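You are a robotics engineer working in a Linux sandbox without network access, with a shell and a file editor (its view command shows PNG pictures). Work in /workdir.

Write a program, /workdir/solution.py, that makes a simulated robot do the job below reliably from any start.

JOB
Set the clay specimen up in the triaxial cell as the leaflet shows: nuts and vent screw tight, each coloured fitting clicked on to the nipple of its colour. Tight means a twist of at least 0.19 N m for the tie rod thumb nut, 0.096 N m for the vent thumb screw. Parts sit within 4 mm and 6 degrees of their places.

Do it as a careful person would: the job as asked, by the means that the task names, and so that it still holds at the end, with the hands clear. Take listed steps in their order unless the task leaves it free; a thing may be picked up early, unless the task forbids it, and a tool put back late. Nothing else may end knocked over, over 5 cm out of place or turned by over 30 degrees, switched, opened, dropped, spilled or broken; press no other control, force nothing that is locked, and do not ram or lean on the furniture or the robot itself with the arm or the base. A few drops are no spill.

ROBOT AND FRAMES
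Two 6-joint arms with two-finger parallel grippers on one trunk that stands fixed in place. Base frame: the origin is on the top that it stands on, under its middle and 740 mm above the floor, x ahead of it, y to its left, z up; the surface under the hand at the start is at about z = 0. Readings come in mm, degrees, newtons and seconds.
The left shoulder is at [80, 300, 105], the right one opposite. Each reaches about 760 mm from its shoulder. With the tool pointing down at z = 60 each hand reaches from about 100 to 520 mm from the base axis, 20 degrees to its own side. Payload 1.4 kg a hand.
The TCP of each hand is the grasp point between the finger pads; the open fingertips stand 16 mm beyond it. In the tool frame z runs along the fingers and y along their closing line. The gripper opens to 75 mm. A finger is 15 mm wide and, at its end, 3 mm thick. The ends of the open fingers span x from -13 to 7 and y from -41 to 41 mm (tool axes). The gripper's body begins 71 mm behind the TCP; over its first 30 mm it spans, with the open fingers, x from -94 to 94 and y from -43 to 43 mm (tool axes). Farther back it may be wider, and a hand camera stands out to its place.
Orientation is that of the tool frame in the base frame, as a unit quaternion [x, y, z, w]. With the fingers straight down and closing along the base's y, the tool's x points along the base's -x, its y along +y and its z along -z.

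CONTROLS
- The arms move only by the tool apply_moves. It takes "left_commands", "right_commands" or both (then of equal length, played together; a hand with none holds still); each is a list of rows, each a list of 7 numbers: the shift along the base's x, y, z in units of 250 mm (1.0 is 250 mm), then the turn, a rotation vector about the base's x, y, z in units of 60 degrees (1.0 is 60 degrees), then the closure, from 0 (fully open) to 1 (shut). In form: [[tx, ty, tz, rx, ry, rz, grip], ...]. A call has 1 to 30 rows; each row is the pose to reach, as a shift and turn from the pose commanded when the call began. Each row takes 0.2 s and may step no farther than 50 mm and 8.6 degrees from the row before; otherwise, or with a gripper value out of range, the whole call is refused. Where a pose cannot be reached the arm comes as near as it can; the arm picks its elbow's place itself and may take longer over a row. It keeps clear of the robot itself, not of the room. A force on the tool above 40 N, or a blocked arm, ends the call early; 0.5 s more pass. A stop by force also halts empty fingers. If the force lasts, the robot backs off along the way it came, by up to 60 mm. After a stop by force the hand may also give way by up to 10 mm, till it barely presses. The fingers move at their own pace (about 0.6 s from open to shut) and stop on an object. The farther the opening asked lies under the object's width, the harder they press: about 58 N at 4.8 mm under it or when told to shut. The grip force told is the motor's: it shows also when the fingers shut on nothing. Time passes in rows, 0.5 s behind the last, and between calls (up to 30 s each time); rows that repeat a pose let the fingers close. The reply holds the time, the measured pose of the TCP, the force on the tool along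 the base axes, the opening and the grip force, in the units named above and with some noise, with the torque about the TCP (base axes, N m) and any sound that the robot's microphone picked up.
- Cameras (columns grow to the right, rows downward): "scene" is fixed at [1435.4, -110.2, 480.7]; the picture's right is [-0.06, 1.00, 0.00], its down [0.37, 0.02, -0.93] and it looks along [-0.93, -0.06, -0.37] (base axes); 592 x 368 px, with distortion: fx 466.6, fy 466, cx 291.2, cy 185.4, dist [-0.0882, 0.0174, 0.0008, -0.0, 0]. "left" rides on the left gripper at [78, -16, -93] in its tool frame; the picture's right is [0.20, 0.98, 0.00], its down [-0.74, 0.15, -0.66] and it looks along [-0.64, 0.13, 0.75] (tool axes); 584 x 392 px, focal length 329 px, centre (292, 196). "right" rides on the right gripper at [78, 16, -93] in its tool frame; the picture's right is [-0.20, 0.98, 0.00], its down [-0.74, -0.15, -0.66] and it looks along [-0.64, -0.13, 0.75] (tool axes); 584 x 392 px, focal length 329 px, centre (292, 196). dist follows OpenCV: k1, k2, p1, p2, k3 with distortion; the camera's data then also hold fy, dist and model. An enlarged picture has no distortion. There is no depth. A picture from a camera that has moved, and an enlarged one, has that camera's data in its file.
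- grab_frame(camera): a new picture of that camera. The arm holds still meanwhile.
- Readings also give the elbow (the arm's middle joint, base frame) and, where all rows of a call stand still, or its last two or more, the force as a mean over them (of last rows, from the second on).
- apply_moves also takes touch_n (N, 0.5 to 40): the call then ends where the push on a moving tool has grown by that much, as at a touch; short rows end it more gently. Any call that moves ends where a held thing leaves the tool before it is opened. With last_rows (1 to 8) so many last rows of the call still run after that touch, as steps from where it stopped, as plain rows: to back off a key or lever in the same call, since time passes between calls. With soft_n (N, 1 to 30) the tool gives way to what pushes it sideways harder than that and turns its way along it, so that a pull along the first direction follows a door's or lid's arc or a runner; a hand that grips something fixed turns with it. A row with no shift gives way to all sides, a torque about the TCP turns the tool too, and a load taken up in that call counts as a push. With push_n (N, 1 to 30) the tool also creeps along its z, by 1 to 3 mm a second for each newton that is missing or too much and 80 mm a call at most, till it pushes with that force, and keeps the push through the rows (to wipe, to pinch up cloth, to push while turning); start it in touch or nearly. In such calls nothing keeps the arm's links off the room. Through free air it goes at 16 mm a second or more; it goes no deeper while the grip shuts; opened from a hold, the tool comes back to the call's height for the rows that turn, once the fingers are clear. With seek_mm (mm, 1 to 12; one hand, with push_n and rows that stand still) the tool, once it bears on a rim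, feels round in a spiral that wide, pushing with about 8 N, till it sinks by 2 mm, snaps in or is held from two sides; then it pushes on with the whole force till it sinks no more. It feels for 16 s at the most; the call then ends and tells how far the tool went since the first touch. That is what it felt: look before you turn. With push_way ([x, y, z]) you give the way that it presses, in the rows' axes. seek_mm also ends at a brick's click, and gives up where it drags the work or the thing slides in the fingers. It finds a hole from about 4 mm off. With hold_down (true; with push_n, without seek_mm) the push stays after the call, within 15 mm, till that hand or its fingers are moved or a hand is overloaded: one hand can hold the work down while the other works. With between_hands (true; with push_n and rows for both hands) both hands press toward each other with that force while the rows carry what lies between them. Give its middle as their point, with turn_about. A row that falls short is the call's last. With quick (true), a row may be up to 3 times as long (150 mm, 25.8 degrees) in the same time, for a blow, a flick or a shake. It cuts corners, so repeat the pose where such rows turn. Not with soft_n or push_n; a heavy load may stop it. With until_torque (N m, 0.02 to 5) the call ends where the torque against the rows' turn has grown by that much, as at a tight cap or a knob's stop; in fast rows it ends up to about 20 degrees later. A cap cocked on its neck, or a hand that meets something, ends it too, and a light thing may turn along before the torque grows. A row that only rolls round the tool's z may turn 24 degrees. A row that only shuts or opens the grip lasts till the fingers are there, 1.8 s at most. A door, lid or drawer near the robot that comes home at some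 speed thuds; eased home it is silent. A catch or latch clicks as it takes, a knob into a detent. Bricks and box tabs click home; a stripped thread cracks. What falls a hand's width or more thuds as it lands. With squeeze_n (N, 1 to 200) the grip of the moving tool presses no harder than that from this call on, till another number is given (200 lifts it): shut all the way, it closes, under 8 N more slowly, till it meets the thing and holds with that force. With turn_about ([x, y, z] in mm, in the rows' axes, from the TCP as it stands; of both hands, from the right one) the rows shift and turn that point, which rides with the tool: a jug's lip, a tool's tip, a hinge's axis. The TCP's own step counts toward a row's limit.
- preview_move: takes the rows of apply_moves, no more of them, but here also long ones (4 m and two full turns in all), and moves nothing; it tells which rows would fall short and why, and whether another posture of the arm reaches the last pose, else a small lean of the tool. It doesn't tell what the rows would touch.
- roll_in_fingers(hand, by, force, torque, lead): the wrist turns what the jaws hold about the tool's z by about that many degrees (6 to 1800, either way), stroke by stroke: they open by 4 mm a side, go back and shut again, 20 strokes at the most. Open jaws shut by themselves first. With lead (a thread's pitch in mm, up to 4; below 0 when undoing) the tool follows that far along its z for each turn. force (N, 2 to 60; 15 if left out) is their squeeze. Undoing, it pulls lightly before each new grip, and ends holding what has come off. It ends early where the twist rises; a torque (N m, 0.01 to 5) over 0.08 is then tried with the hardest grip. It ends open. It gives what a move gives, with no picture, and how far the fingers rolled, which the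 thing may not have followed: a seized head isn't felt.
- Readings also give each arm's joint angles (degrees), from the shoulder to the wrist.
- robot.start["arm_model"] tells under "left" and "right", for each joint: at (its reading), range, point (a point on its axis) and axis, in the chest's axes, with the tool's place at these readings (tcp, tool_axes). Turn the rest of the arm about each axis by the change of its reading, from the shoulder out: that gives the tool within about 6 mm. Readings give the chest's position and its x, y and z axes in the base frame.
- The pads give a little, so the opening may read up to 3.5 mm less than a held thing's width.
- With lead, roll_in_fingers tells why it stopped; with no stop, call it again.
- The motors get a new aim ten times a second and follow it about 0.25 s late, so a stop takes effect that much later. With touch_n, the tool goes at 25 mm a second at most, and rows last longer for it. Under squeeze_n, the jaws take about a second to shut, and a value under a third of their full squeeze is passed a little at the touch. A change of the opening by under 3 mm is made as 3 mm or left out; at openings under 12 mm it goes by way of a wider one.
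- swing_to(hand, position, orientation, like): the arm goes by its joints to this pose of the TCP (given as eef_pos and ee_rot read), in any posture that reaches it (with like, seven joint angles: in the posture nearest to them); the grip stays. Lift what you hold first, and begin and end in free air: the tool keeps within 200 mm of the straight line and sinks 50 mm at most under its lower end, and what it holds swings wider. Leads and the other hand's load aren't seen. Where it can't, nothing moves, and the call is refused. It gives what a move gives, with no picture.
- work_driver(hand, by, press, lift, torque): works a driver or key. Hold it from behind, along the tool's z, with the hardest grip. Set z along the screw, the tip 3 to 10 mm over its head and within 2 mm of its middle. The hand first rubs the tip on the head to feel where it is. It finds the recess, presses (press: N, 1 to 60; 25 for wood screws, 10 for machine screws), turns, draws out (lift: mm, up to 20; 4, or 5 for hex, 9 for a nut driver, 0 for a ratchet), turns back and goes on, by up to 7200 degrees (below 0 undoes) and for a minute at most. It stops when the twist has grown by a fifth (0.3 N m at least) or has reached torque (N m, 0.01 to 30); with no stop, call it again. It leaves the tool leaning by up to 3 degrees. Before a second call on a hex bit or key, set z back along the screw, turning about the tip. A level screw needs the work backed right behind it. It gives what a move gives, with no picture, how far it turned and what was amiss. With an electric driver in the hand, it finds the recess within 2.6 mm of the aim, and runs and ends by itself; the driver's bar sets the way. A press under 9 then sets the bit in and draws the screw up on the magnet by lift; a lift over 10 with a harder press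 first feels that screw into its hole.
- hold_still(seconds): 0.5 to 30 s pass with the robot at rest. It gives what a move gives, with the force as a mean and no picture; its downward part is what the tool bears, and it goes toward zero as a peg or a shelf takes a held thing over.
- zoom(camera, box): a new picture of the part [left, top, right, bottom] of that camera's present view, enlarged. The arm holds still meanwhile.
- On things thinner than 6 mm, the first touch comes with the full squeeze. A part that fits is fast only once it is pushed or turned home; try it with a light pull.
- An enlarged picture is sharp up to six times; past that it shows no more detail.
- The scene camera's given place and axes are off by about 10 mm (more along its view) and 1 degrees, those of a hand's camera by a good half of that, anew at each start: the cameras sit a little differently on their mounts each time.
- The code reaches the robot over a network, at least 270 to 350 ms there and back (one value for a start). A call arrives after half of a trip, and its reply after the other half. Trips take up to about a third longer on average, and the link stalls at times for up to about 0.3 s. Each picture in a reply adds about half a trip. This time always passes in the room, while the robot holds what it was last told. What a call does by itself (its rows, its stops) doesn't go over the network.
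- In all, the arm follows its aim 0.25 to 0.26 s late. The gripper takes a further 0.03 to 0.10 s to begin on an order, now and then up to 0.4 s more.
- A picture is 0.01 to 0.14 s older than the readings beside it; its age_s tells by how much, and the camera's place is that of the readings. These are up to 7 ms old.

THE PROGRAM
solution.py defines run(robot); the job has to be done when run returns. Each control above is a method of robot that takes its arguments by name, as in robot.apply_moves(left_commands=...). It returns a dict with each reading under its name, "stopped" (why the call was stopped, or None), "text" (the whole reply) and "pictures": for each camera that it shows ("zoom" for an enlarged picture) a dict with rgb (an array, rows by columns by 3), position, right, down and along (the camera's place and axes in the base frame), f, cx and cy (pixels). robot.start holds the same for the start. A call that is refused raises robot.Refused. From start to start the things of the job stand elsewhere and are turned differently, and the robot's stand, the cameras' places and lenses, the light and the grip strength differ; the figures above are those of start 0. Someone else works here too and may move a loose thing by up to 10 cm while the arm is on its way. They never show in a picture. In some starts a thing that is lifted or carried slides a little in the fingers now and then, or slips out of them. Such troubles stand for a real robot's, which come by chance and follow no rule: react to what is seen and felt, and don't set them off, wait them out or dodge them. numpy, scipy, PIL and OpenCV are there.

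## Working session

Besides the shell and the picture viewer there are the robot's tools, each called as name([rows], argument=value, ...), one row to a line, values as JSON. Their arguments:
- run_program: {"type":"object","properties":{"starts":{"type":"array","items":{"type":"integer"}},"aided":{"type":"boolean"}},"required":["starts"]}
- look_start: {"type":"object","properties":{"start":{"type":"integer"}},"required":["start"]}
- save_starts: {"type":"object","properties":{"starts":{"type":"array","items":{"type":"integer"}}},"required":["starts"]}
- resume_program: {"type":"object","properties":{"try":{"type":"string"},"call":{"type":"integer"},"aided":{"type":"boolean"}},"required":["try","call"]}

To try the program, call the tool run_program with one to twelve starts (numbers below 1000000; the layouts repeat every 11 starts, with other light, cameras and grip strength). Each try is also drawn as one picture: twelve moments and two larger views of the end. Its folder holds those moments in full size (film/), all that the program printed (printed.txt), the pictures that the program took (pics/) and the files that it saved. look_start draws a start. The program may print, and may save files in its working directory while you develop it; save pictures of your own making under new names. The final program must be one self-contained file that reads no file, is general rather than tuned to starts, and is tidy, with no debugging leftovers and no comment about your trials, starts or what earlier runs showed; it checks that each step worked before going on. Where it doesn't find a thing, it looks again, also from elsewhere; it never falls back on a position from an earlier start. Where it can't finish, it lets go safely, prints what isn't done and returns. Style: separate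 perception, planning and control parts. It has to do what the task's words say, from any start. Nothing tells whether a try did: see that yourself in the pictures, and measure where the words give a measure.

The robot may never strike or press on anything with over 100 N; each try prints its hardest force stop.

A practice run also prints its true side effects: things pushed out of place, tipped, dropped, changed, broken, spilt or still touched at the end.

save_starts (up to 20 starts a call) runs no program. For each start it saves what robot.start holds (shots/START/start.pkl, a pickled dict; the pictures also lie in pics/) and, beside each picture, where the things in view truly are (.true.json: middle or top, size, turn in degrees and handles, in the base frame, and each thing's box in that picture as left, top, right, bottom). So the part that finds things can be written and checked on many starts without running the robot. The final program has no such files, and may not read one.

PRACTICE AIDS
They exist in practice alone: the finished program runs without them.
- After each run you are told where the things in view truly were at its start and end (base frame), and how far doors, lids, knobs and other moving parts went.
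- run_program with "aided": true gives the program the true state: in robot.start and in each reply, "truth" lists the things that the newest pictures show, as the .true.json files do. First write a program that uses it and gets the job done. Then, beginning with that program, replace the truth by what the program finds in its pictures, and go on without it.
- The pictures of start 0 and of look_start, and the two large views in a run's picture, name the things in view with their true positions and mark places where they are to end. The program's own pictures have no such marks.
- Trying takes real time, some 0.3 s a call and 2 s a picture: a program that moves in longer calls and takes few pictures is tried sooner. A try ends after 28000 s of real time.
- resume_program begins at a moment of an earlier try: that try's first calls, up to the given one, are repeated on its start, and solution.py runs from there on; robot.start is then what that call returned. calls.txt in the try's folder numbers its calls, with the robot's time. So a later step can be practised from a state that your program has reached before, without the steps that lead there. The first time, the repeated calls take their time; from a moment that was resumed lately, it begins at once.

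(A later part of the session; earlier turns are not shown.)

```bash
cd /workdir; cat dev/dry2.py; cat dev/tracer.py; cat dev/launch.py
```

```text
"""kinematic dry run of the whole job with surveyed worlds: python3 dry2.py [starts]"""
import sys,pickle,time,traceback,glob; sys.path.insert(0,'/workdir/dev')
import sol
from sol import *
np.set_printoptions(precision=1,suppress=True,linewidth=170)
M=pickle.load(open('/workdir/dev/models.pkl','rb'))
class Rb:
    class Refused(Exception): pass
    def __init__(s,st): s.start=pickle.load(open(f'/workdir/shots/{st%11}/start.pkl','rb')); s.t=0; s.calls=0
J=None; V='-v' in sys.argv
def play(a,aims,closures=None,**o):
    if not len(aims): return
    k=3 if o.get('quick') else 1; P=[tool_pose(a.side,q) for q in [a.aim]+list(aims)]
    for p,q in zip(P,P[1:]):
        d,t=apart(p,q); assert d<=50*k and t<=8.6*k,('row',d,t)
    if closures: a.closure=closures[-1]
    a.aim=aims[-1]; a.robot.t+=len(aims)*.2+.9; a.robot.calls+=1
    a.joints=a.model.reading(a.wanted,a.weight,a.push); a.opening=75*(1-a.closure)
    if a.opening<1: a.opening=a.width if a.load else HOLDS[J.tgt.name].width-1.5
    if 'until_torque' in o: a.locate(); raise Stopped('torque')
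    a.heard='snap'; a.torque=np.array([0,0,.3]); a.locate()
Arm.play=play; Arm.pause=lambda a,s:None; Arm.resync=lambda a:None
for n in('look','in_hand','place_hand'): setattr(Sight,n,lambda *a,**k:True)
def find_again(s,a,b): raise Trouble('find_again '+b.name)
Skills.find_again=find_again
def wrap_(cls,name,show):
    f=getattr(cls,name)
    def g(s,*a,**k):
        r=f(s,*a,**k); show(s,a,r); return r
    setattr(cls,name,g)
OUT=[]
def gs(r): return 'NONE' if r[1] is None else f'{r[0]:.2f} az{r[1].azimuth:.0f} t{r[1].tilt}'+(f' s{r[1].side}' if r[1].side else '')
wrap_(Planner,'grip',lambda s,a,r:OUT.append(gs(r)+(f' @{r[2].pose.pos[:2].round()}' if r[2] and not r[2].parent else '')))
wrap_(Planner,'slide',lambda s,a,r:OUT.append(gs(r)+(f' {a[1].pose.pos[:2].round()},{a[1].pose.yaw/DEG:.0f}->{r[2].pos[:2].round()},{r[2].yaw/DEG:.0f}' if r[2] else '')))
wrap_(Planner,'azimuth',lambda s,a,r:OUT.append(f'->az{r:.0f}'))
wrap_(Planner,'arc',lambda s,a,r:OUT.append(f'arc{r and tuple(map(int,r))}'))
wrap_(Planner,'side_view',lambda s,a,r:OUT.append('EYE'+('none' if r is None else str(a[0].model.chain(r)[0].pos.round()) if V else '')))
wrap_(Planner,'hook',lambda s,a,r:OUT.append(f'hook{len(r[0])} tilt{np.arccos(-r[0][0].axis[2])/DEG:.0f} {r[1].pos[:2].round()},{r[1].yaw/DEG:.0f}'))
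wrap_(Skills,'stand_aside',lambda s,a,r:OUT.append('aside'))
co=Skills.close_on
def close_on(s,a,g): s.tgt=g.body; return co(s,a,g)
Skills.close_on=close_on
st=Skills.straddle
def straddle(s,a,b): s.tgt=b; return st(s,a,b)
Skills.straddle=straddle
def setup(s):
    global J
    rb=Rb(s); J=Job(rb); W,cam,_=pickle.load(open(f'/workdir/dev/sw{s}.pkl','rb'))
    for b in W: b.shape=SHAPES[b.name]
    J.sight.bodies+=W+[Body('rods',SHAPES['rods'],Pose(),next(b for b in W if b.name=='base'))]
    for a in(J.left,J.right): a.model,a.camera.local=M[s,a.side]; a.locate(); a.wanted=a.posture
    J.plan.mark_table(); J.rest_home=J.plan.named('rest').pose; J.stand_aside(J.right); OUT.clear(); return J
if __name__=='__main__':
  for s in [int(x) for x in sys.argv[1:] if x[0]!='-'] or range(11,22):
    J=setup(s); T=time.process_time(); print('== layout',s%11)
    for name,*step in J.steps()[1:]:
        t=time.process_time(); OUT.clear(); err=''
        try: step[0](*step[1:])
        except Trouble as e: err='!!! '+str(e)+' '+'>'.join(f'{f.name}' for f in traceback.extract_tb(e.__traceback__)[1:])
        except Exception: traceback.print_exc(); err='!!! crash'
        if V or err or '-p' in sys.argv: print(f'  {name}: {time.process_time()-t:.0f}s',*OUT,err,flush=True)
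        if err: break
    else: J.withdraw()
    print('  cpu',round(time.process_time()-T),'sim',round(J.right.robot.t),'calls',J.right.robot.calls,flush=True)
"""dev only: logs a run to /workdir/logs/<run>/ ; mode by start number"""
import fcntl,os,sys,re,time,pickle,traceback,io
import sol
from sol import *
np.set_printoptions(precision=1,suppress=True,linewidth=250)
RUN=os.path.basename(os.getcwd()); START=int(RUN.split('start')[-1]) if 'start' in RUN else 0
D='/workdir/logs/'+RUN; LOG=None; J=None; R=None; N=0
def log(*a):
    LOG.write(' '.join(map(str,a))+'\n'); LOG.flush()
class Proxy:
    def __init__(s,r): s.r,s.start,s.Refused,s.n,s.clock,s.pics,s.truth,s.last=r,r.start,r.Refused,0,0,[],None,None
    def __getattr__(s,name):
        f=getattr(s.r,name)
        def g(**k):
            try: rep=f(**k)
            except s.Refused as e: log('  REFUSED',name,e); raise
            s.n+=1; s.clock=rep.get('clock',s.clock)
            if rep.get('truth') and k.get('camera')=='scene': s.truth=rep['truth']
            if name in('zoom','grab_frame'): s.pics.append((s.n,{c:{a:b for a,b in p.items() if a!='rgb'} for c,p in rep['pictures'].items()}))
            else:
                s.last=rep
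                odd=[l for l in rep.get('text','').splitlines() if not l.startswith(('left_','right_','chest','clock','stops so','truth','left joints','right joints')) and l.strip()]
                if odd or rep.get('stopped'): log(f'  call{s.n} t{s.clock:.0f}',(' | '.join(odd) or rep.get('stopped')).replace('; the commanded pose is now the measured one','')[:260])
            return rep
        return g
class Pk(pickle.Pickler):
    def persistent_id(s,o):
        if o is R: return('robot',)
        if isinstance(o,Shape): return SID.get(id(o))
        if isinstance(o,np.ndarray) and o.ndim==3 and o.size>1e5: return('img',o.shape)
SID={id(v):(n,k) for n in('SHAPES','FINGERS','PALMS') for k,v in getattr(sol,n).items()}; SID.update({id(v):('LINKS',k) for k,v in enumerate(LINKS)})
def state(args):
    b=io.BytesIO(); Pk(b).dump((J,args)); return b.getvalue()
TN={'base':'cell base','disc':'disc','specimen':'specimen','pad':'pad','chamber':'chamber','head':'head','ram':'ram','nut':'nut','vent screw':'vent','red':'coupler','blue':'coupler','yellow':'sensor'}
def err(b):
    if not R.truth or b.name not in TN: return ''
    c=[np.array(t['centre'],float) for t in R.truth if TN[b.name] in t['name']]
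    h=[t['size'][2] for t in R.truth if TN[b.name] in t['name']]
    if not c: return ''
    p=b.pose((0,-27.5*(b.name=='base'),0)); e=min((p+b.pose.axis*z/2-x for x,z in zip(c,h)),key=norm)
    return f'E{e}'
def six(a,b):
    return f'{b.pos-a.pos}{turn_of(b.rot@a.rot.T)/DEG}'
MER=[]
bf=Sight.best_fit
def best_fit(*a):
    m=bf(*a); MER.append(m); return m
Sight.best_fit=staticmethod(best_fit)
DEPTH=0
def seeing(name):
    f=getattr(Sight,name)
    def g(s,*a,**k):
        global N,DEPTH
        if DEPTH: return f(s,*a,**k)
        N+=1; st=state((name,a,k)); R.pics.clear(); MER.clear(); arm=a[0] if a else None
        tgt=a[3] if name=='look' and len(a)>3 else a[1] if name=='search' else None
        before={x:x.pose for x in s.bodies}; h0=arm and arm.pose; g0=arm and arm.load and arm.held; t=time.process_time(); DEPTH+=1
        lock=open(f'/workdir/logs/lock{os.getpid()%3}','w')
        if name in('survey','search'): fcntl.flock(lock,fcntl.LOCK_EX)
        try: r=f(s,*a,**k)
        finally: lock.close(); DEPTH-=1; pickle.dump((st,list(R.pics)),open(f'{D}/{N}.pkl','wb'))
        o=f'  {name}#{N} c{R.n} {r if isinstance(r,(bool,np.bool_)) else ""} {np.round(MER,2).tolist()} {time.process_time()-t:.0f}s'
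        if name in('look','place_hand'): o+=' hand'+six(h0,arm.pose)
        if arm and arm.load: o+=f' grasp{arm.pose.rot@(arm.held.pos-g0.pos)}{arm.pose.rot@turn_of(arm.held.rot@g0.rot.T)/DEG}'+(err(arm.load) if name=='look' else '')
        if tgt: o+=f' {tgt.name}{tgt.pose.pos-before[tgt].pos}{wrap(tgt.pose.yaw-before[tgt].yaw)/DEG:.0f}'+err(tgt)
        if name=='survey': o+=' doubtful '+str([b.name for b in r])+' '+' '.join(b.name+err(b) for b in s.bodies if b.parent is None and b.name in TN)
        log(o); return r
    setattr(Sight,name,g)
for n in('look','in_hand','place_hand','search','survey'): seeing(n)
def after(cls,name,show):
    raw=cls.__dict__[name]; f=getattr(cls,name)
    def g(*a,**k):
        r=f(*a,**k); o=show(a,r)
        if o: log('  '+o)
        return r
    setattr(cls,name,staticmethod(g) if isinstance(raw,staticmethod) else g)
def gs(r): return 'NONE' if r[1] is None else f'{r[0]:.2f} az{r[1].azimuth:.0f} t{r[1].tilt}'
def force(arm): return np.array(R.last.get(arm.side+'_ft_force'))
TR=[]
def tr():
    o=' '.join(TR); TR.clear(); return o
def miss(arm):
    w=arm.model.chain(arm.wanted)[0]; return -arm.miss(w)
after(Arm,'steer',lambda a,r:TR.append('%.1f,%.1f,%.1f'%tuple(miss(a[0]))))
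after(Arm,'settle',lambda a,r:f'settle {r:.1f} '+tr()[-60:])
after(Arm,'grip',lambda a,r:a[1]==0 and f'shut {a[0].opening:.1f} miss{miss(a[0])} F{R.last[a[0].side+"_gripper_force"]}')
after(Arm,'press',lambda a,r:f'press {a[2]} miss{miss(a[0])} F{force(a[0])} tilt{np.arccos(-a[0].pose.axis[2])/DEG:.0f}/{np.arccos(-a[1].axis[2])/DEG:.0f} '+tr())
after(Sight,'centre_on_trunk',lambda a,r:None)
after(Sight,'learn_arm',lambda a,r:f'learnt {r} elbow {a[1].model.elbow_limit:.0f}')
after(Skills,'close_on',lambda a,r:f'close_on {a[2].body.name} az{a[2].azimuth:.0f} t{a[2].tilt} {r}')
after(Skills,'insert',lambda a,r:'insert '+tr())
after(Skills,'feel_for_hole',lambda a,r:f'FEEL {r} miss{miss(a[0])} after '+tr())
after(Skills,'descend',lambda a,r:'descend '+tr())
after(Skills,'stack',lambda a,r:'left '+tr())
after(Skills,'release',lambda a,r:f'released {r.name} at {r.pose.pos} off{r.pose.pos-a[1].pose.pos} t{R.clock:.0f}')
after(Skills,'travel',lambda a,r:f'at {a[1].side[0]}{a[1].pose.pos} miss{miss(a[1])} c{R.n} w{a[1].opening:.1f} '+tr())
after(Skills,'gauge',lambda a,r:f'z {a[2].pose.pos[2]:.2f}')
after(Skills,'swing',lambda a,r:None)
after(Planner,'slide',lambda a,r:'slide '+gs(r)+(f' {a[2].pose.pos[:2]},{a[2].pose.yaw/DEG:.0f}->{r[2].pos[:2]},{r[2].yaw/DEG:.0f}' if r[2] else ''))
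after(Planner,'arc',lambda a,r:f'arc {r and tuple(map(int,r))}')
g0_=Arm.grip
def grip(s,o,*a,**k):
    if sys._getframe(1).f_code.co_name=='tighten' and o: log(f'  twist {s.torque[2]:.2f} miss{miss(s)} az{bearing(ahead(s.pose))/DEG:.0f}')
    return g0_(s,o,*a,**k)
Arm.grip=grip
def carry_out(s,step,*a):
    def f(*a):
        log(f'## {step.__name__}{a} try{s.failures} t{R.clock:.0f} c{R.n} real{time.time()-T0:.0f}')
        open(f'{D}/step{R.n}.pkl','wb').write(state(None))
        try: return step(*a)
        except Trouble as e: log('  !!!',e,'>'.join(f.name for f in traceback.extract_tb(e.__traceback__)[1:] if f.name!='g'),tr()); raise
    return co(s,f,*a)
co=Job.carry_out; Job.carry_out=carry_out
ini=Job.__init__
def init(s,r):
    global J
    ini(s,r); J=s
Job.__init__=init
def run(robot,choose=None):
    global LOG,R,T0
    os.makedirs(D,exist_ok=True); LOG=open(D+'/log.txt','w'); R=Proxy(robot); T0=time.time()
    if choose:
        st=Job.steps; Job.steps=lambda s:choose(s,st(s),START)
    try: sol.run(R)
    except Exception: log(traceback.format_exc()); print('crash')
    log(f'## end t{R.clock:.0f} c{R.n} real{time.time()-T0:.0f} cpu{time.process_time():.0f}')
"""python3 launch.py [choose-file]: freezes sol.py + tracer.py and writes solution.py"""
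import sys,os,shutil,time,subprocess
subprocess.run(['python3','/workdir/dev/build.py'])
d='/workdir/dev/frozen/'+time.strftime('%d%H%M%S'); os.makedirs(d)
for f in('sol.py','tracer.py'): shutil.copy('/workdir/dev/'+f,d)
ch=open(sys.argv[1]).read() if len(sys.argv)>1 else 'choose=None\n'
open('/workdir/solution.py','w').write(f"import os; os.environ['OMP_NUM_THREADS']='1'\nimport sys; sys.path.insert(0,'{d}')\nimport tracer\nfrom sol import *\n{ch}\ndef run(robot): tracer.run(robot,choose)\n")
subprocess.run(['python3','-c','import solution'],cwd='/workdir'); print(d)
```

```bash
cd /workdir; cat src/g_tasks.py src/g_plan.py
```

```text
# =====================================================================================
# Planning: grips, places and viewpoints (azimuths and tilts in degrees)
# =====================================================================================
CORNER = np.array([6.2, 0.0, 15.4])  # of the pads, in the tool's frame: the lowest point of a tilted hand
AZIMUTHS = np.arange(-180, 180, 6.0)
STROKE = 114.0


def tool_at(point, azimuth, tilt):
    """The tool's pose with the pads' corner at a point."""
    return Pose(aim(azimuth, tilt), point) @ Pose(None, -CORNER)


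def ahead(tool):
    """The level direction in which the fingers point."""
    return unit(np.cross(tool.rot[:, 1], UP))


def raised(tool, back, up):
    return tool.shifted(UP * up - back * ahead(tool))


class Grip(NamedTuple):
    """One way of gripping a body."""
    body: Body
    azimuth: float
    tilt: float
    side: int = 0

    @property
    def point(self):
        hold = HOLDS[self.body.name]
        return self.body.pose(hold.at) + hold.low * UP + self.side * hold.off * heading((self.azimuth + 90) * DEG)

    @property
    def held(self):
        return self.tool().inverse() @ self.body.pose

    def tool(self, share=0.0):
        """The tool's pose at the grip, or this share of the way out to where it looks from.

        A glass rim is looked at from higher up, as it is taken for a line of the room when it is seen edge on.
        """
        shape = self.body.shape
        clear = max(32 if shape.opaque else 58, shape.bounds[1][2] - HOLDS[self.body.name].low + 16)
        return raised(tool_at(self.point, self.azimuth, self.tilt), 15 * share, clear * share)


class Seat(Frame):
    """Where a part's foot is to go.

    `way` lists points (back, up) of its way in. A `keyed` part has to be turned as the seat is.
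    `gate` is the direction from the seat's x axis in which the hand has to come in between the rods.
    """

    def __init__(self, local, parent=None, way=((0, 0), (0, 30)), keyed=False, gate=None):
        super().__init__(local, parent)
        self.way, self.keyed, self.gate = way, keyed, gate

    def azimuths(self, held):
        if self.keyed:
            return [(self.pose.yaw + bearing(held.inverse().rot[:, 1])) / DEG - 90]
        return AZIMUTHS if self.gate is None else [self.pose.yaw / DEG + self.gate]

    def tool(self, held, azimuth, back=0.0, up=0.0):
        """The tool's pose that has the part upright on its way to the seat."""
        choices, hand = self.azimuths(held), held.inverse()
        azimuth = choices[0] if len(choices) == 1 else azimuth
        return raised(upright(self.pose.pos, (azimuth + 90) * DEG - bearing(hand.rot[:, 1])) @ hand, back, up)


class BadHold(Trouble):
    """The load has to be put down and gripped anew."""


class Planner:
    """Chooses how the arms go about a step. It moves nothing."""

    def __init__(self, bodies, arms):
        self.bodies, self.arms = bodies, arms
        self.table, self.parked = None, []

    def named(self, name):
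        return next(body for body in self.bodies if body.name == name)

    def mark_table(self):
        """The table reaches at least as far as the arms and the things that stand on it."""
        points = np.vstack([*(body.pose(body.shape.skin) for body in self.bodies),
                            *(arm_root(arm.side) * (1, 1, 0) for arm in self.arms)])
        self.table = ConvexHull(points[points[:, 2] < 10, :2]).equations

    def inland(self, points):
        return -(points[..., :2] @ self.table[:, :2].T + self.table[:, 2]).max(axis=-1)

    def clearance(self, points, without):
        return np.min([body.shape.distance(body.pose.inverse()(points)) for body in self.bodies if body not in without],
                      axis=0)

    def space(self, arm, opening, without=(), by_hand=()):
        """The room for the hand alone, as if the other arm were away."""
        return Space(arm.model, [body for body in self.bodies if body not in without], opening, by_hand=by_hand)

    def surroundings(self, arm, more=(), by_load=()):
        """The room for the arm as it is, with its load."""
        things = [body for body in self.bodies if arm.load not in body.chain()]
        return Space(arm.model, [*things, *more], arm.opening, arm.load and (arm.load.shape, arm.held), (), by_load)

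    def route(self, arm, goal, margin):
        """A way to a posture, past the other arm, or None."""
        space = self.surroundings(arm, [body for other in self.arms if other is not arm
                                        for body in (other.palm, *other.links)])
        if space.gap(goal, 30) < self.surroundings(arm).gap(goal, 30):
            return None
        return space.route(arm.posture, goal, margin) or space.route(arm.posture, goal, margin / 2)

    def seat_space(self, arm, body, seat):
        without = [body] + (seat.parent.family(self.bodies) if seat.gate is not None else [])
        return self.space(arm, HOLDS[body.name].width + 10, without, [None, seat.parent])

    @staticmethod
    def way_in(space, seat, held):
        """The ease and the azimuth of the best way to a seat."""
        return max((space.ease(seat.tool(held, azimuth, *point) for point in seat.way), azimuth)
                   for azimuth in seat.azimuths(held))

    def azimuth(self, arm, seat):
        ease, azimuth = self.way_in(self.seat_space(arm, arm.load, seat), seat, arm.held)
        if ease < 0 and len(seat.azimuths(arm.held)) > 1:
            raise BadHold(f'the {arm.load.name} cannot go to its seat as it is held')
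        return azimuth

    def grips(self, arm, body):
        """For each tilt and side, the grips that the arm can take on a body, with their ease."""
        hold = HOLDS[body.name]
        space = self.space(arm, hold.opening, by_hand=[None, body, body.parent])
        for tilt in hold.tilts:
            for side in (1, -1) if hold.off else (0,):
                grips = [Grip(body, azimuth, tilt, side) for azimuth in AZIMUTHS]
                rated = [(space.ease(map(grip.tool, (0, 1))), grip) for grip in grips]
                yield sorted((pair for pair in rated if pair[0] > 0), key=lambda pair: -pair[0])

    def grip(self, arm, body, seats):
        """The ease, the grip and the seat with which a body is best brought to one of the seats."""
        best, spaces = (0.0, None, None), [self.seat_space(arm, body, seat) for seat in seats]
        for rated in self.grips(arm, body):
            for rank, (seat, space) in enumerate(zip(seats, spaces)):
                for taking, grip in rated if seat.keyed else rated[:1]:
                    if taking * 0.9 ** rank > best[0]:
                        giving = self.way_in(space, seat, grip.held)[0]
                        ease = min(taking, giving) * (0.9 + 0.1 * max(taking, giving)) * 0.9 ** rank
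                        best = max(best, (ease, grip, seat), key=lambda choice: choice[0])
            if best[0] > 0.72:
                break
        return best

    def parking(self, arm, body, count=6):
        """Free places, the one that is least in the arm's way first."""
        if body.name == 'pad':
            return [Seat(Pose(None, (x, 56, PLATE_TOP)), self.named('base')) for x in (58, -58)]
        radius, _, height = body.shape.bounds[1]
        root, base, rest = arm_root(arm.side) * (1, 1, 0), self.named('base').pose, self.named('rest').pose
        pulled = rest.shifted(130 * unit(root - rest.pos))
        goals = [base.pos, base(70 * heading(30 * DEG))]
        if body.name != 'head':
            goals += [*pulled([(90, 0, 0), (-90, 0, 0)]), *rest([(70, 0, 0), (0, 0, 0)]),
                      *(other.pose.pos for other in (self.named('head'), *self.parked) if other is not body)]
        lanes = np.vstack([np.linspace(goal, goal + unit(root - goal) * min(150 + 3 * height, norm(root - goal)), 25)
                           for goal in np.multiply(goals, (1, 1, 0))])
        spots = grid(np.arange(150, 750, 15), np.arange(-500, 400, 15), 0)
        reach = np.linalg.norm(spots - root, axis=1)
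        merit = (np.minimum(self.clearance(spots + 4 * UP, [body]) - radius, 50) * 2
                 + np.minimum(np.linalg.norm(spots[:, None] - lanes, axis=2).min(axis=1) - radius, 80) * 2
                 - np.abs(reach - 490) / 4 - np.linalg.norm(spots - body.pose.pos, axis=1) / 30)
        merit[self.inland(spots) < radius - 10] = -np.inf
        seats = []
        for _ in range(count):
            spot = spots[merit.argmax()]
            merit[np.linalg.norm(spots - spot, axis=1) < 50] = -np.inf
            seats.append(Seat(upright(spot)))
        return seats

    def stopovers(self, arm, body, seat):
        """Places on the table in which a keyed body is turned well for its seat, the best first."""
        start, rated = body.pose, []
        for spot in self.parking(arm, body, 3):
            for yaw in np.arange(-90, 61, 15):
                body.place(upright(spot.pose.pos, seat.pose.yaw + yaw * DEG))
                rated.append((self.grip(arm, body, [seat])[0], Seat(body.pose, keyed=True)))
        body.place(start)
        return [stop for ease, stop in sorted(rated, key=lambda pair: -pair[0]) if ease > 0.3]

    def reach(self, arm, body):
        """The ease of the best grip on a body."""
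        return max((rated[0][0] for rated in self.grips(arm, body) if rated), default=0.0)

    def hook(self, arm, rest):
        """The tool's poses that put the held ram behind the rest and swing its near end in, and where that ends."""
        start, pad = rest.pose, self.named('pad')
        swung = [start.turned(turn * DEG * UP, start((-75, 0, 0))) for turn in range(0, 43, 3)]
        for count in range(3, len(swung) - 1):
            rest.place(swung[count])
            if self.reach(arm, pad) > 0.45:
                break
        rest.place(start)

        def tool(point, azimuth, lean):
            foot = point + np.sin(lean * DEG) * (6 * UP + 6 * heading(azimuth * DEG)) - UP
            return Seat(upright(foot)).tool(arm.held, azimuth).turned(lean * DEG * heading((azimuth - 90) * DEG), foot)

        space, behind = self.surroundings(arm, by_load=[None, rest]), start((86, -45, 0))
        ways = grid(bearing(behind - arm_root(arm.side)) / DEG + np.arange(-12, 28, 3), np.arange(0, 37, 3))
        ease, *way = max((space.ease([tool(behind, *way)]) * (1 - way[1] / 100), *way) for way in ways)
        if ease < 0:
            raise Trouble('the disc rest is too far off')
        return [tool(behind, *way)] + [tool(pose((86, -36, 0)), *way) for pose in swung[:count + 2]], swung[count]

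    def slide(self, arm, rest, goals, worth=lambda: 1.0):
        """The grip and the goal for sliding the rest to one of the goals, the earlier the better.

        `worth` rates a goal while the rest stands there.
        """
        start, family, post = rest.pose, rest.family(self.bodies), Pose(None, HOLDS['rest'].at)
        grips = sorted((pair for rated in self.grips(arm, rest) for pair in rated), key=lambda pair: -pair[0])
        space, best = self.space(arm, HOLDS['rest'].width, family, [None]), (0.0, None, None)
        for rank, goal in enumerate(goals):
            keen = 1 - 0.5 * rank / len(goals)
            if not grips or best[0] > 0.75 * grips[0][0] * keen:
                break
            path = [between(start @ post, goal @ post, share) @ post.inverse() for share in (1, 0.5, 0.25, 0.75)]
            if self.clearance(np.vstack([pose(rest.shape.skin) for pose in path]), family).min() < 12:
                continue
            rest.place(goal)
            keen *= worth()
            rest.place(start)
            for taking, grip in grips:
                if taking * keen > best[0] * 1.05:
                    ease = min(taking, space.ease(pose @ grip.held.inverse() for pose in path)) * keen
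                    best = max(best, (ease, grip, goal), key=lambda choice: choice[0])
        return best

    def slide_in(self, arm, rest):
        """A slide of the rest that brings all that it carries into easy reach."""
        root, loads = arm_root(arm.side) * (1, 1, 0), rest.family(self.bodies)[1:]
        way = unit(rest.pose.pos - root)
        reach = max(far for far in range(450, 760, 5)
                    if arm.model.room(arm.model.solve(tool_at(root + far * way + 17 * UP, bearing(way) / DEG, 49))) > 8)
        post, ends = rest.pose(HOLDS['rest'].at), np.array([(90, 0, 0), (-90, 0, 0)])
        goals = [rest.pose.turned(UP * turn * DEG, post).shifted((x, y, 0))
                 for x, y, turn in grid(np.arange(-210, 1, 15), np.arange(-120, 121, 20), np.arange(-48, 49, 12))]
        goals = [goal for goal in goals if self.inland(goal(ends)).min() > 10
                 and max(norm((goal(load.local.pos) - root)[:2]) for load in loads) < reach]
        goals.sort(key=lambda goal: np.linalg.norm(goal(ends) - rest.pose(ends), axis=1).sum())

        def worth():
            space = self.space(arm, HOLDS['disc'].opening, by_hand=[None, rest, *loads])
            return min(max(space.ease(map(Grip(load, bearing(way) / DEG + turn, tilt).tool, (0, 1)))
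                           for turn, tilt in grid(np.arange(-45, 46, 15), (43, 46, 49))) for load in loads)

        return self.slide(arm, rest, goals, worth)

    def slide_back(self, arm, rest, home):
        """A slide of the rest to where it stood, or as near to that as the arm gets."""
        inward, post = unit((arm_root(arm.side) - home.pos) * (1, 1, 0)), home(HOLDS['rest'].at)
        goals = [home.turned(UP * turn * DEG, post).shifted(short * inward)
                 for short, turn in grid(np.arange(0, 46, 5), (0, 8, -8, 16))]
        goals = sorted((goal for goal in goals if apart(goal, home)[0] < 40), key=lambda goal: np.dot(apart(goal, home), (1, 1)))
        return self.slide(arm, rest, goals)

    def arc(self, arm, body):
        """The tilt and the two azimuths between which the hand has room to turn a screw."""
        hold, best = HOLDS[body.name], (0.0, None)
        space, corner = self.space(arm, hold.width + 12, [body]), body.pose.pos + hold.low * UP
        for tilt in range(46, 25, -4):
            eases = [space.ease(tool_at(corner - drop * UP, azimuth, tilt) for drop in (7, -2, -30)) for azimuth in AZIMUTHS]
            for steps in range(5, int(STROKE / 6) + 1):
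                least = np.min([np.roll(eases, -k) for k in range(steps + 1)], axis=0)
                merit, first = steps * min(least.max(), 0.25), AZIMUTHS[least.argmax()]
                best = max(best, (merit + 0.1 * least.max(), (tilt, first, first + 6 * steps)), key=lambda choice: choice[0])
        return best[1]

    def free_turn(self, arm, pose, axis):
        """Angles through which the hand can turn its load clockwise from a pose."""
        space, turns = self.space(arm, arm.opening, [arm.load]), [0.0]
        while turns[-1] > -90 and space.ease(
                raised(pose.turned((turns[-1] - 6) * DEG * UP, axis), 0, up) for up in (0, 32)) > 0.1:
            turns.append(turns[-1] - 6)
        return turns

    def viewpoints(self, arm, point, turns=(-50, -25, 0, 25, 50), rolls=(-35, 0, 35)):
        """Postures, well clear of everything, from which the hand camera looks at a point."""
        space, mount, found = self.space(arm, FULL_OPENING), arm.camera.local, []
        for distance, tilt, turn, roll in grid((260, 340), (0, 12, 24, 36), turns, rolls):
            rot = aim(bearing(point - arm_root(arm.side)) / DEG + turn, tilt) @ rot_z(roll * DEG)
            pose = Pose(rot, point - rot @ mount(distance * unit([0, -0.25, 1])))
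            posture = arm.model.solve(pose)
            if arm.model.room(posture) > 12 and space.gap(posture, 45) > 40 and SIDE_SIGN[arm.side] * pose.pos[1] < 150:
                found.append(posture)
        return found

    def calibration(self, arm, count=6):
        """The viewpoints of the base that tell the most about the arm's errors."""
        postures = self.viewpoints(arm, self.named('base').pose((0, -20, 50)))
        slopes = [arm.model.predict(posture, arm.model.factors(posture))[1] for posture in postures]
        covariance, chosen = arm.model.covariance, []
        while slopes and len(chosen) < count:
            doubts = [rows @ covariance @ rows.T + ArmModel.SCATTER for rows in slopes]
            best = int(np.argmax(np.linalg.det(doubts)))
            rows = slopes.pop(best)
            covariance = covariance - covariance @ rows.T @ np.linalg.solve(doubts[best], rows @ covariance)
            chosen.append(postures.pop(best))
        return chosen

    def side_view(self, arm, point):
        """A posture from which the hand camera sees a point across the other arm's way of looking."""
        space, mount, best = self.space(arm, FULL_OPENING), arm.camera.local, (-np.inf, None)
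        for side, height, turn, tilt in grid(np.arange(75, 131, 10), (-40, 0, 40), (0, 15, 30), np.arange(26, 57, 6)):
            rot = aim(side + 180 + turn, tilt)
            tool = Pose(rot, point + 340 * heading(side * DEG) + height * UP - rot @ mount.pos)
            across, down, along = (tool @ mount).inverse()(point)
            posture = arm.model.solve(tool)
            merit = min(arm.model.room(posture), 12) / 6 - abs(side - 95) / 30 - abs(across / along) + height / 200
            if merit > best[0] and -0.45 < down / along < -0.12 and arm.model.room(posture) > 4 and space.gap(posture, 40) > 30:
                best = (merit, posture)
        return best[1]

    def aside(self, arm):
        """A posture in which the arm is out of the way."""
        space, sign = self.space(arm, FULL_OPENING), -SIDE_SIGN[arm.side]
        postures = [arm.model.solve(Pose(aim(sign * turn, 35), arm_root(arm.side) + 290 * heading(sign * turn * DEG) + 190 * UP))
                    for turn in (45, 30, 15, 0)]
        return max(postures, key=lambda posture: space.gap(posture, 70))


# =====================================================================================
# Planning: clearances and paths
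# =====================================================================================
FINGERS = {sign: finger_shape(sign) for sign in (1, -1)}
PALMS = {side: palm_shape(side) for side in SIDE_SIGN}
LINKS = [Shape().drum(55, -55, length + 55) for length in (UPPER_ARM, norm(FOREARM), WRIST_DROP)]
FULL_OPENING = 75.0
LINK_RADIUS, OWN_RADIUS = 39.0, 62.0


class Space:
    """The room that one arm has among the bodies, with a given opening and load.

    `load` is a shape and its pose in the tool's frame. The hand may touch the bodies in
    `by_hand` and the load those in `by_load` (None there stands for the table).
    """

    def __init__(self, model, bodies, opening, load=None, by_hand=(), by_load=()):
        self.model = model
        self.movers = [(FINGERS[sign], Pose(None, (0, sign * opening / 2, 0)), by_hand) for sign in FINGERS]
        self.movers.append((PALMS[model.side], Pose(), ()))
        if load:
            self.movers.append((*load, by_load))
        self.bodies = [(body, body.pose.inverse(), body.pose(body.shape.skin)) for body in bodies]
        self.tops = [skin[:, 2].max() for _, _, skin in self.bodies]
        self.middles = np.array([body.middle for body in bodies])
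        self.extents = np.array([body.shape.extent for body in bodies])

    def hand_gap(self, tool, limit):
        """How near the hand and its load come to anything, if it is nearer than the limit."""
        for shape, local, allowed in self.movers:
            pose = tool @ local
            points, back = pose(shape.skin), pose.inverse()
            if None not in allowed:
                limit = min(limit, points[:, 2].min())
            apart = np.linalg.norm(self.middles - pose(shape.middle), axis=1) - self.extents - shape.extent
            for i in np.flatnonzero(apart < limit):
                body, inverse, skin = self.bodies[i]
                if body not in allowed:
                    limit = min(body.shape.gap(inverse(points), limit), shape.gap(back(skin), limit))
        return limit

    def gap(self, joints, limit):
        tool, (root, shoulder, elbow, bend, wrist, _), axes = self.model.chain(joints)
        knee = elbow + np.cross(bend - elbow, axes[2]) / 10
        ends = ((shoulder, elbow, 6), (elbow - 10 * axes[2], elbow + 10 * axes[2], 2), (knee, bend, 9),
                (bend, wrist, 3), (wrist, wrist + 50 * unit(np.cross(axes[2], bend - wrist)), 2))
        links = np.vstack([np.linspace(*end) for end in ends])
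        near = min(limit + LINK_RADIUS, links[:, 2].min())
        lowest = links[:, 2].min()
        for (body, inverse, _), top in zip(self.bodies, self.tops):
            if top > lowest - near:
                near = body.shape.gap(inverse(links), near)
        near -= LINK_RADIUS
        if joints[2] > 110:
            own = np.vstack([np.linspace(root * (1, 1, 0), root, 4), np.linspace(shoulder, elbow, 9)])
            near = PALMS[self.model.side].gap(tool.inverse()(own), near + OWN_RADIUS) - OWN_RADIUS
        return self.hand_gap(tool, near)

    def ease(self, poses):
        """How freely the arm takes all these poses: about 1 at best, and under 0 if it cannot."""
        room, gap, postures = 18.0, 16.0, []
        for pose in poses:
            postures.append(self.model.solve(pose))
            room = min(room, self.model.room(postures[-1]) - 1)
            if room < 0:
                return -1.0
        for joints in postures:
            gap = self.gap(joints, gap)
            if gap < 2:
                return -1.0
        room, gap = room / 18, (gap - 2) / 14
        twisted = max(abs(joints[4] - 90) / 250 + abs(joints[5]) / 500 for joints in postures)
        return min(room, gap) * (0.8 + 0.1 * (room + gap) - twisted)

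    def sweep(self, a, b):
        """About how far any part of the hand moves between two postures."""
        return float(np.abs(b - a) @ (600, 600, 520, 330, 260, 150)) * DEG

    def passable(self, a, b, margin):
        """Whether the straight way between two postures keeps the margin that each posture needs."""
        length, done = max(self.sweep(a, b), 1e-6), 0.0
        while done < length:
            joints = a + (b - a) * done / length
            gap, needed = self.gap(joints, 90), margin(joints)
            if gap < needed:
                return False
            done += max(gap - needed / 2, 5)
        return True

    def route(self, start, goal, wanted):
        """Postures that lead from start to goal in straight steps, or None.

        The margin grows from what there is at the two ends to the wanted one.
        """
        ends = [(end, self.gap(end, wanted + 1) - 1) for end in (start, goal)]

        def margin(joints):
            return min(wanted, *(gap + 0.08 * self.sweep(joints, end) for end, gap in ends))

        if self.passable(start, goal, margin):
            return [start, goal]
        chance = np.random.default_rng(0)
        trees = [[[start]], [[goal]]]
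        for turn in range(600):
            own, other = trees[turn % 2], trees[1 - turn % 2]
            wish = start + (goal - start) * chance.uniform(-0.2, 1.2)
            wish = wish + chance.normal((0, -14, -5, 0, 0, 0), (15, 15, 15, 20, 15, 25)) * (1 + turn / 200)
            wish = np.clip(wish, JOINT_LOW + (8, 8, 20, 8, 8, 8), JOINT_HIGH - 8)
            branch = min(own, key=lambda path: self.sweep(path[-1], wish))
            step = branch[-1] + (wish - branch[-1]) * min(1, chance.uniform(60, 400) / self.sweep(branch[-1], wish))
            too_high = self.model.chain(step)[0].pos[2] > 500
            if too_high or self.gap(step, 50) < wanted or not self.passable(branch[-1], step, margin):
                continue
            own.append(branch + [step])
            facing = min(other, key=lambda path: self.sweep(path[-1], step))
            if self.passable(step, facing[-1], margin):
                path = own[-1] + facing[::-1]
                return self.straighten(path[::-1] if turn % 2 else path, margin)
        return None

    def straighten(self, path, margin):
        if len(path) <= 2:
            return path
        last = next((i for i in range(len(path) - 1, 1, -1) if self.passable(path[0], path[i], margin)), 1)
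        return [path[0]] + self.straighten(path[last:], margin)
```

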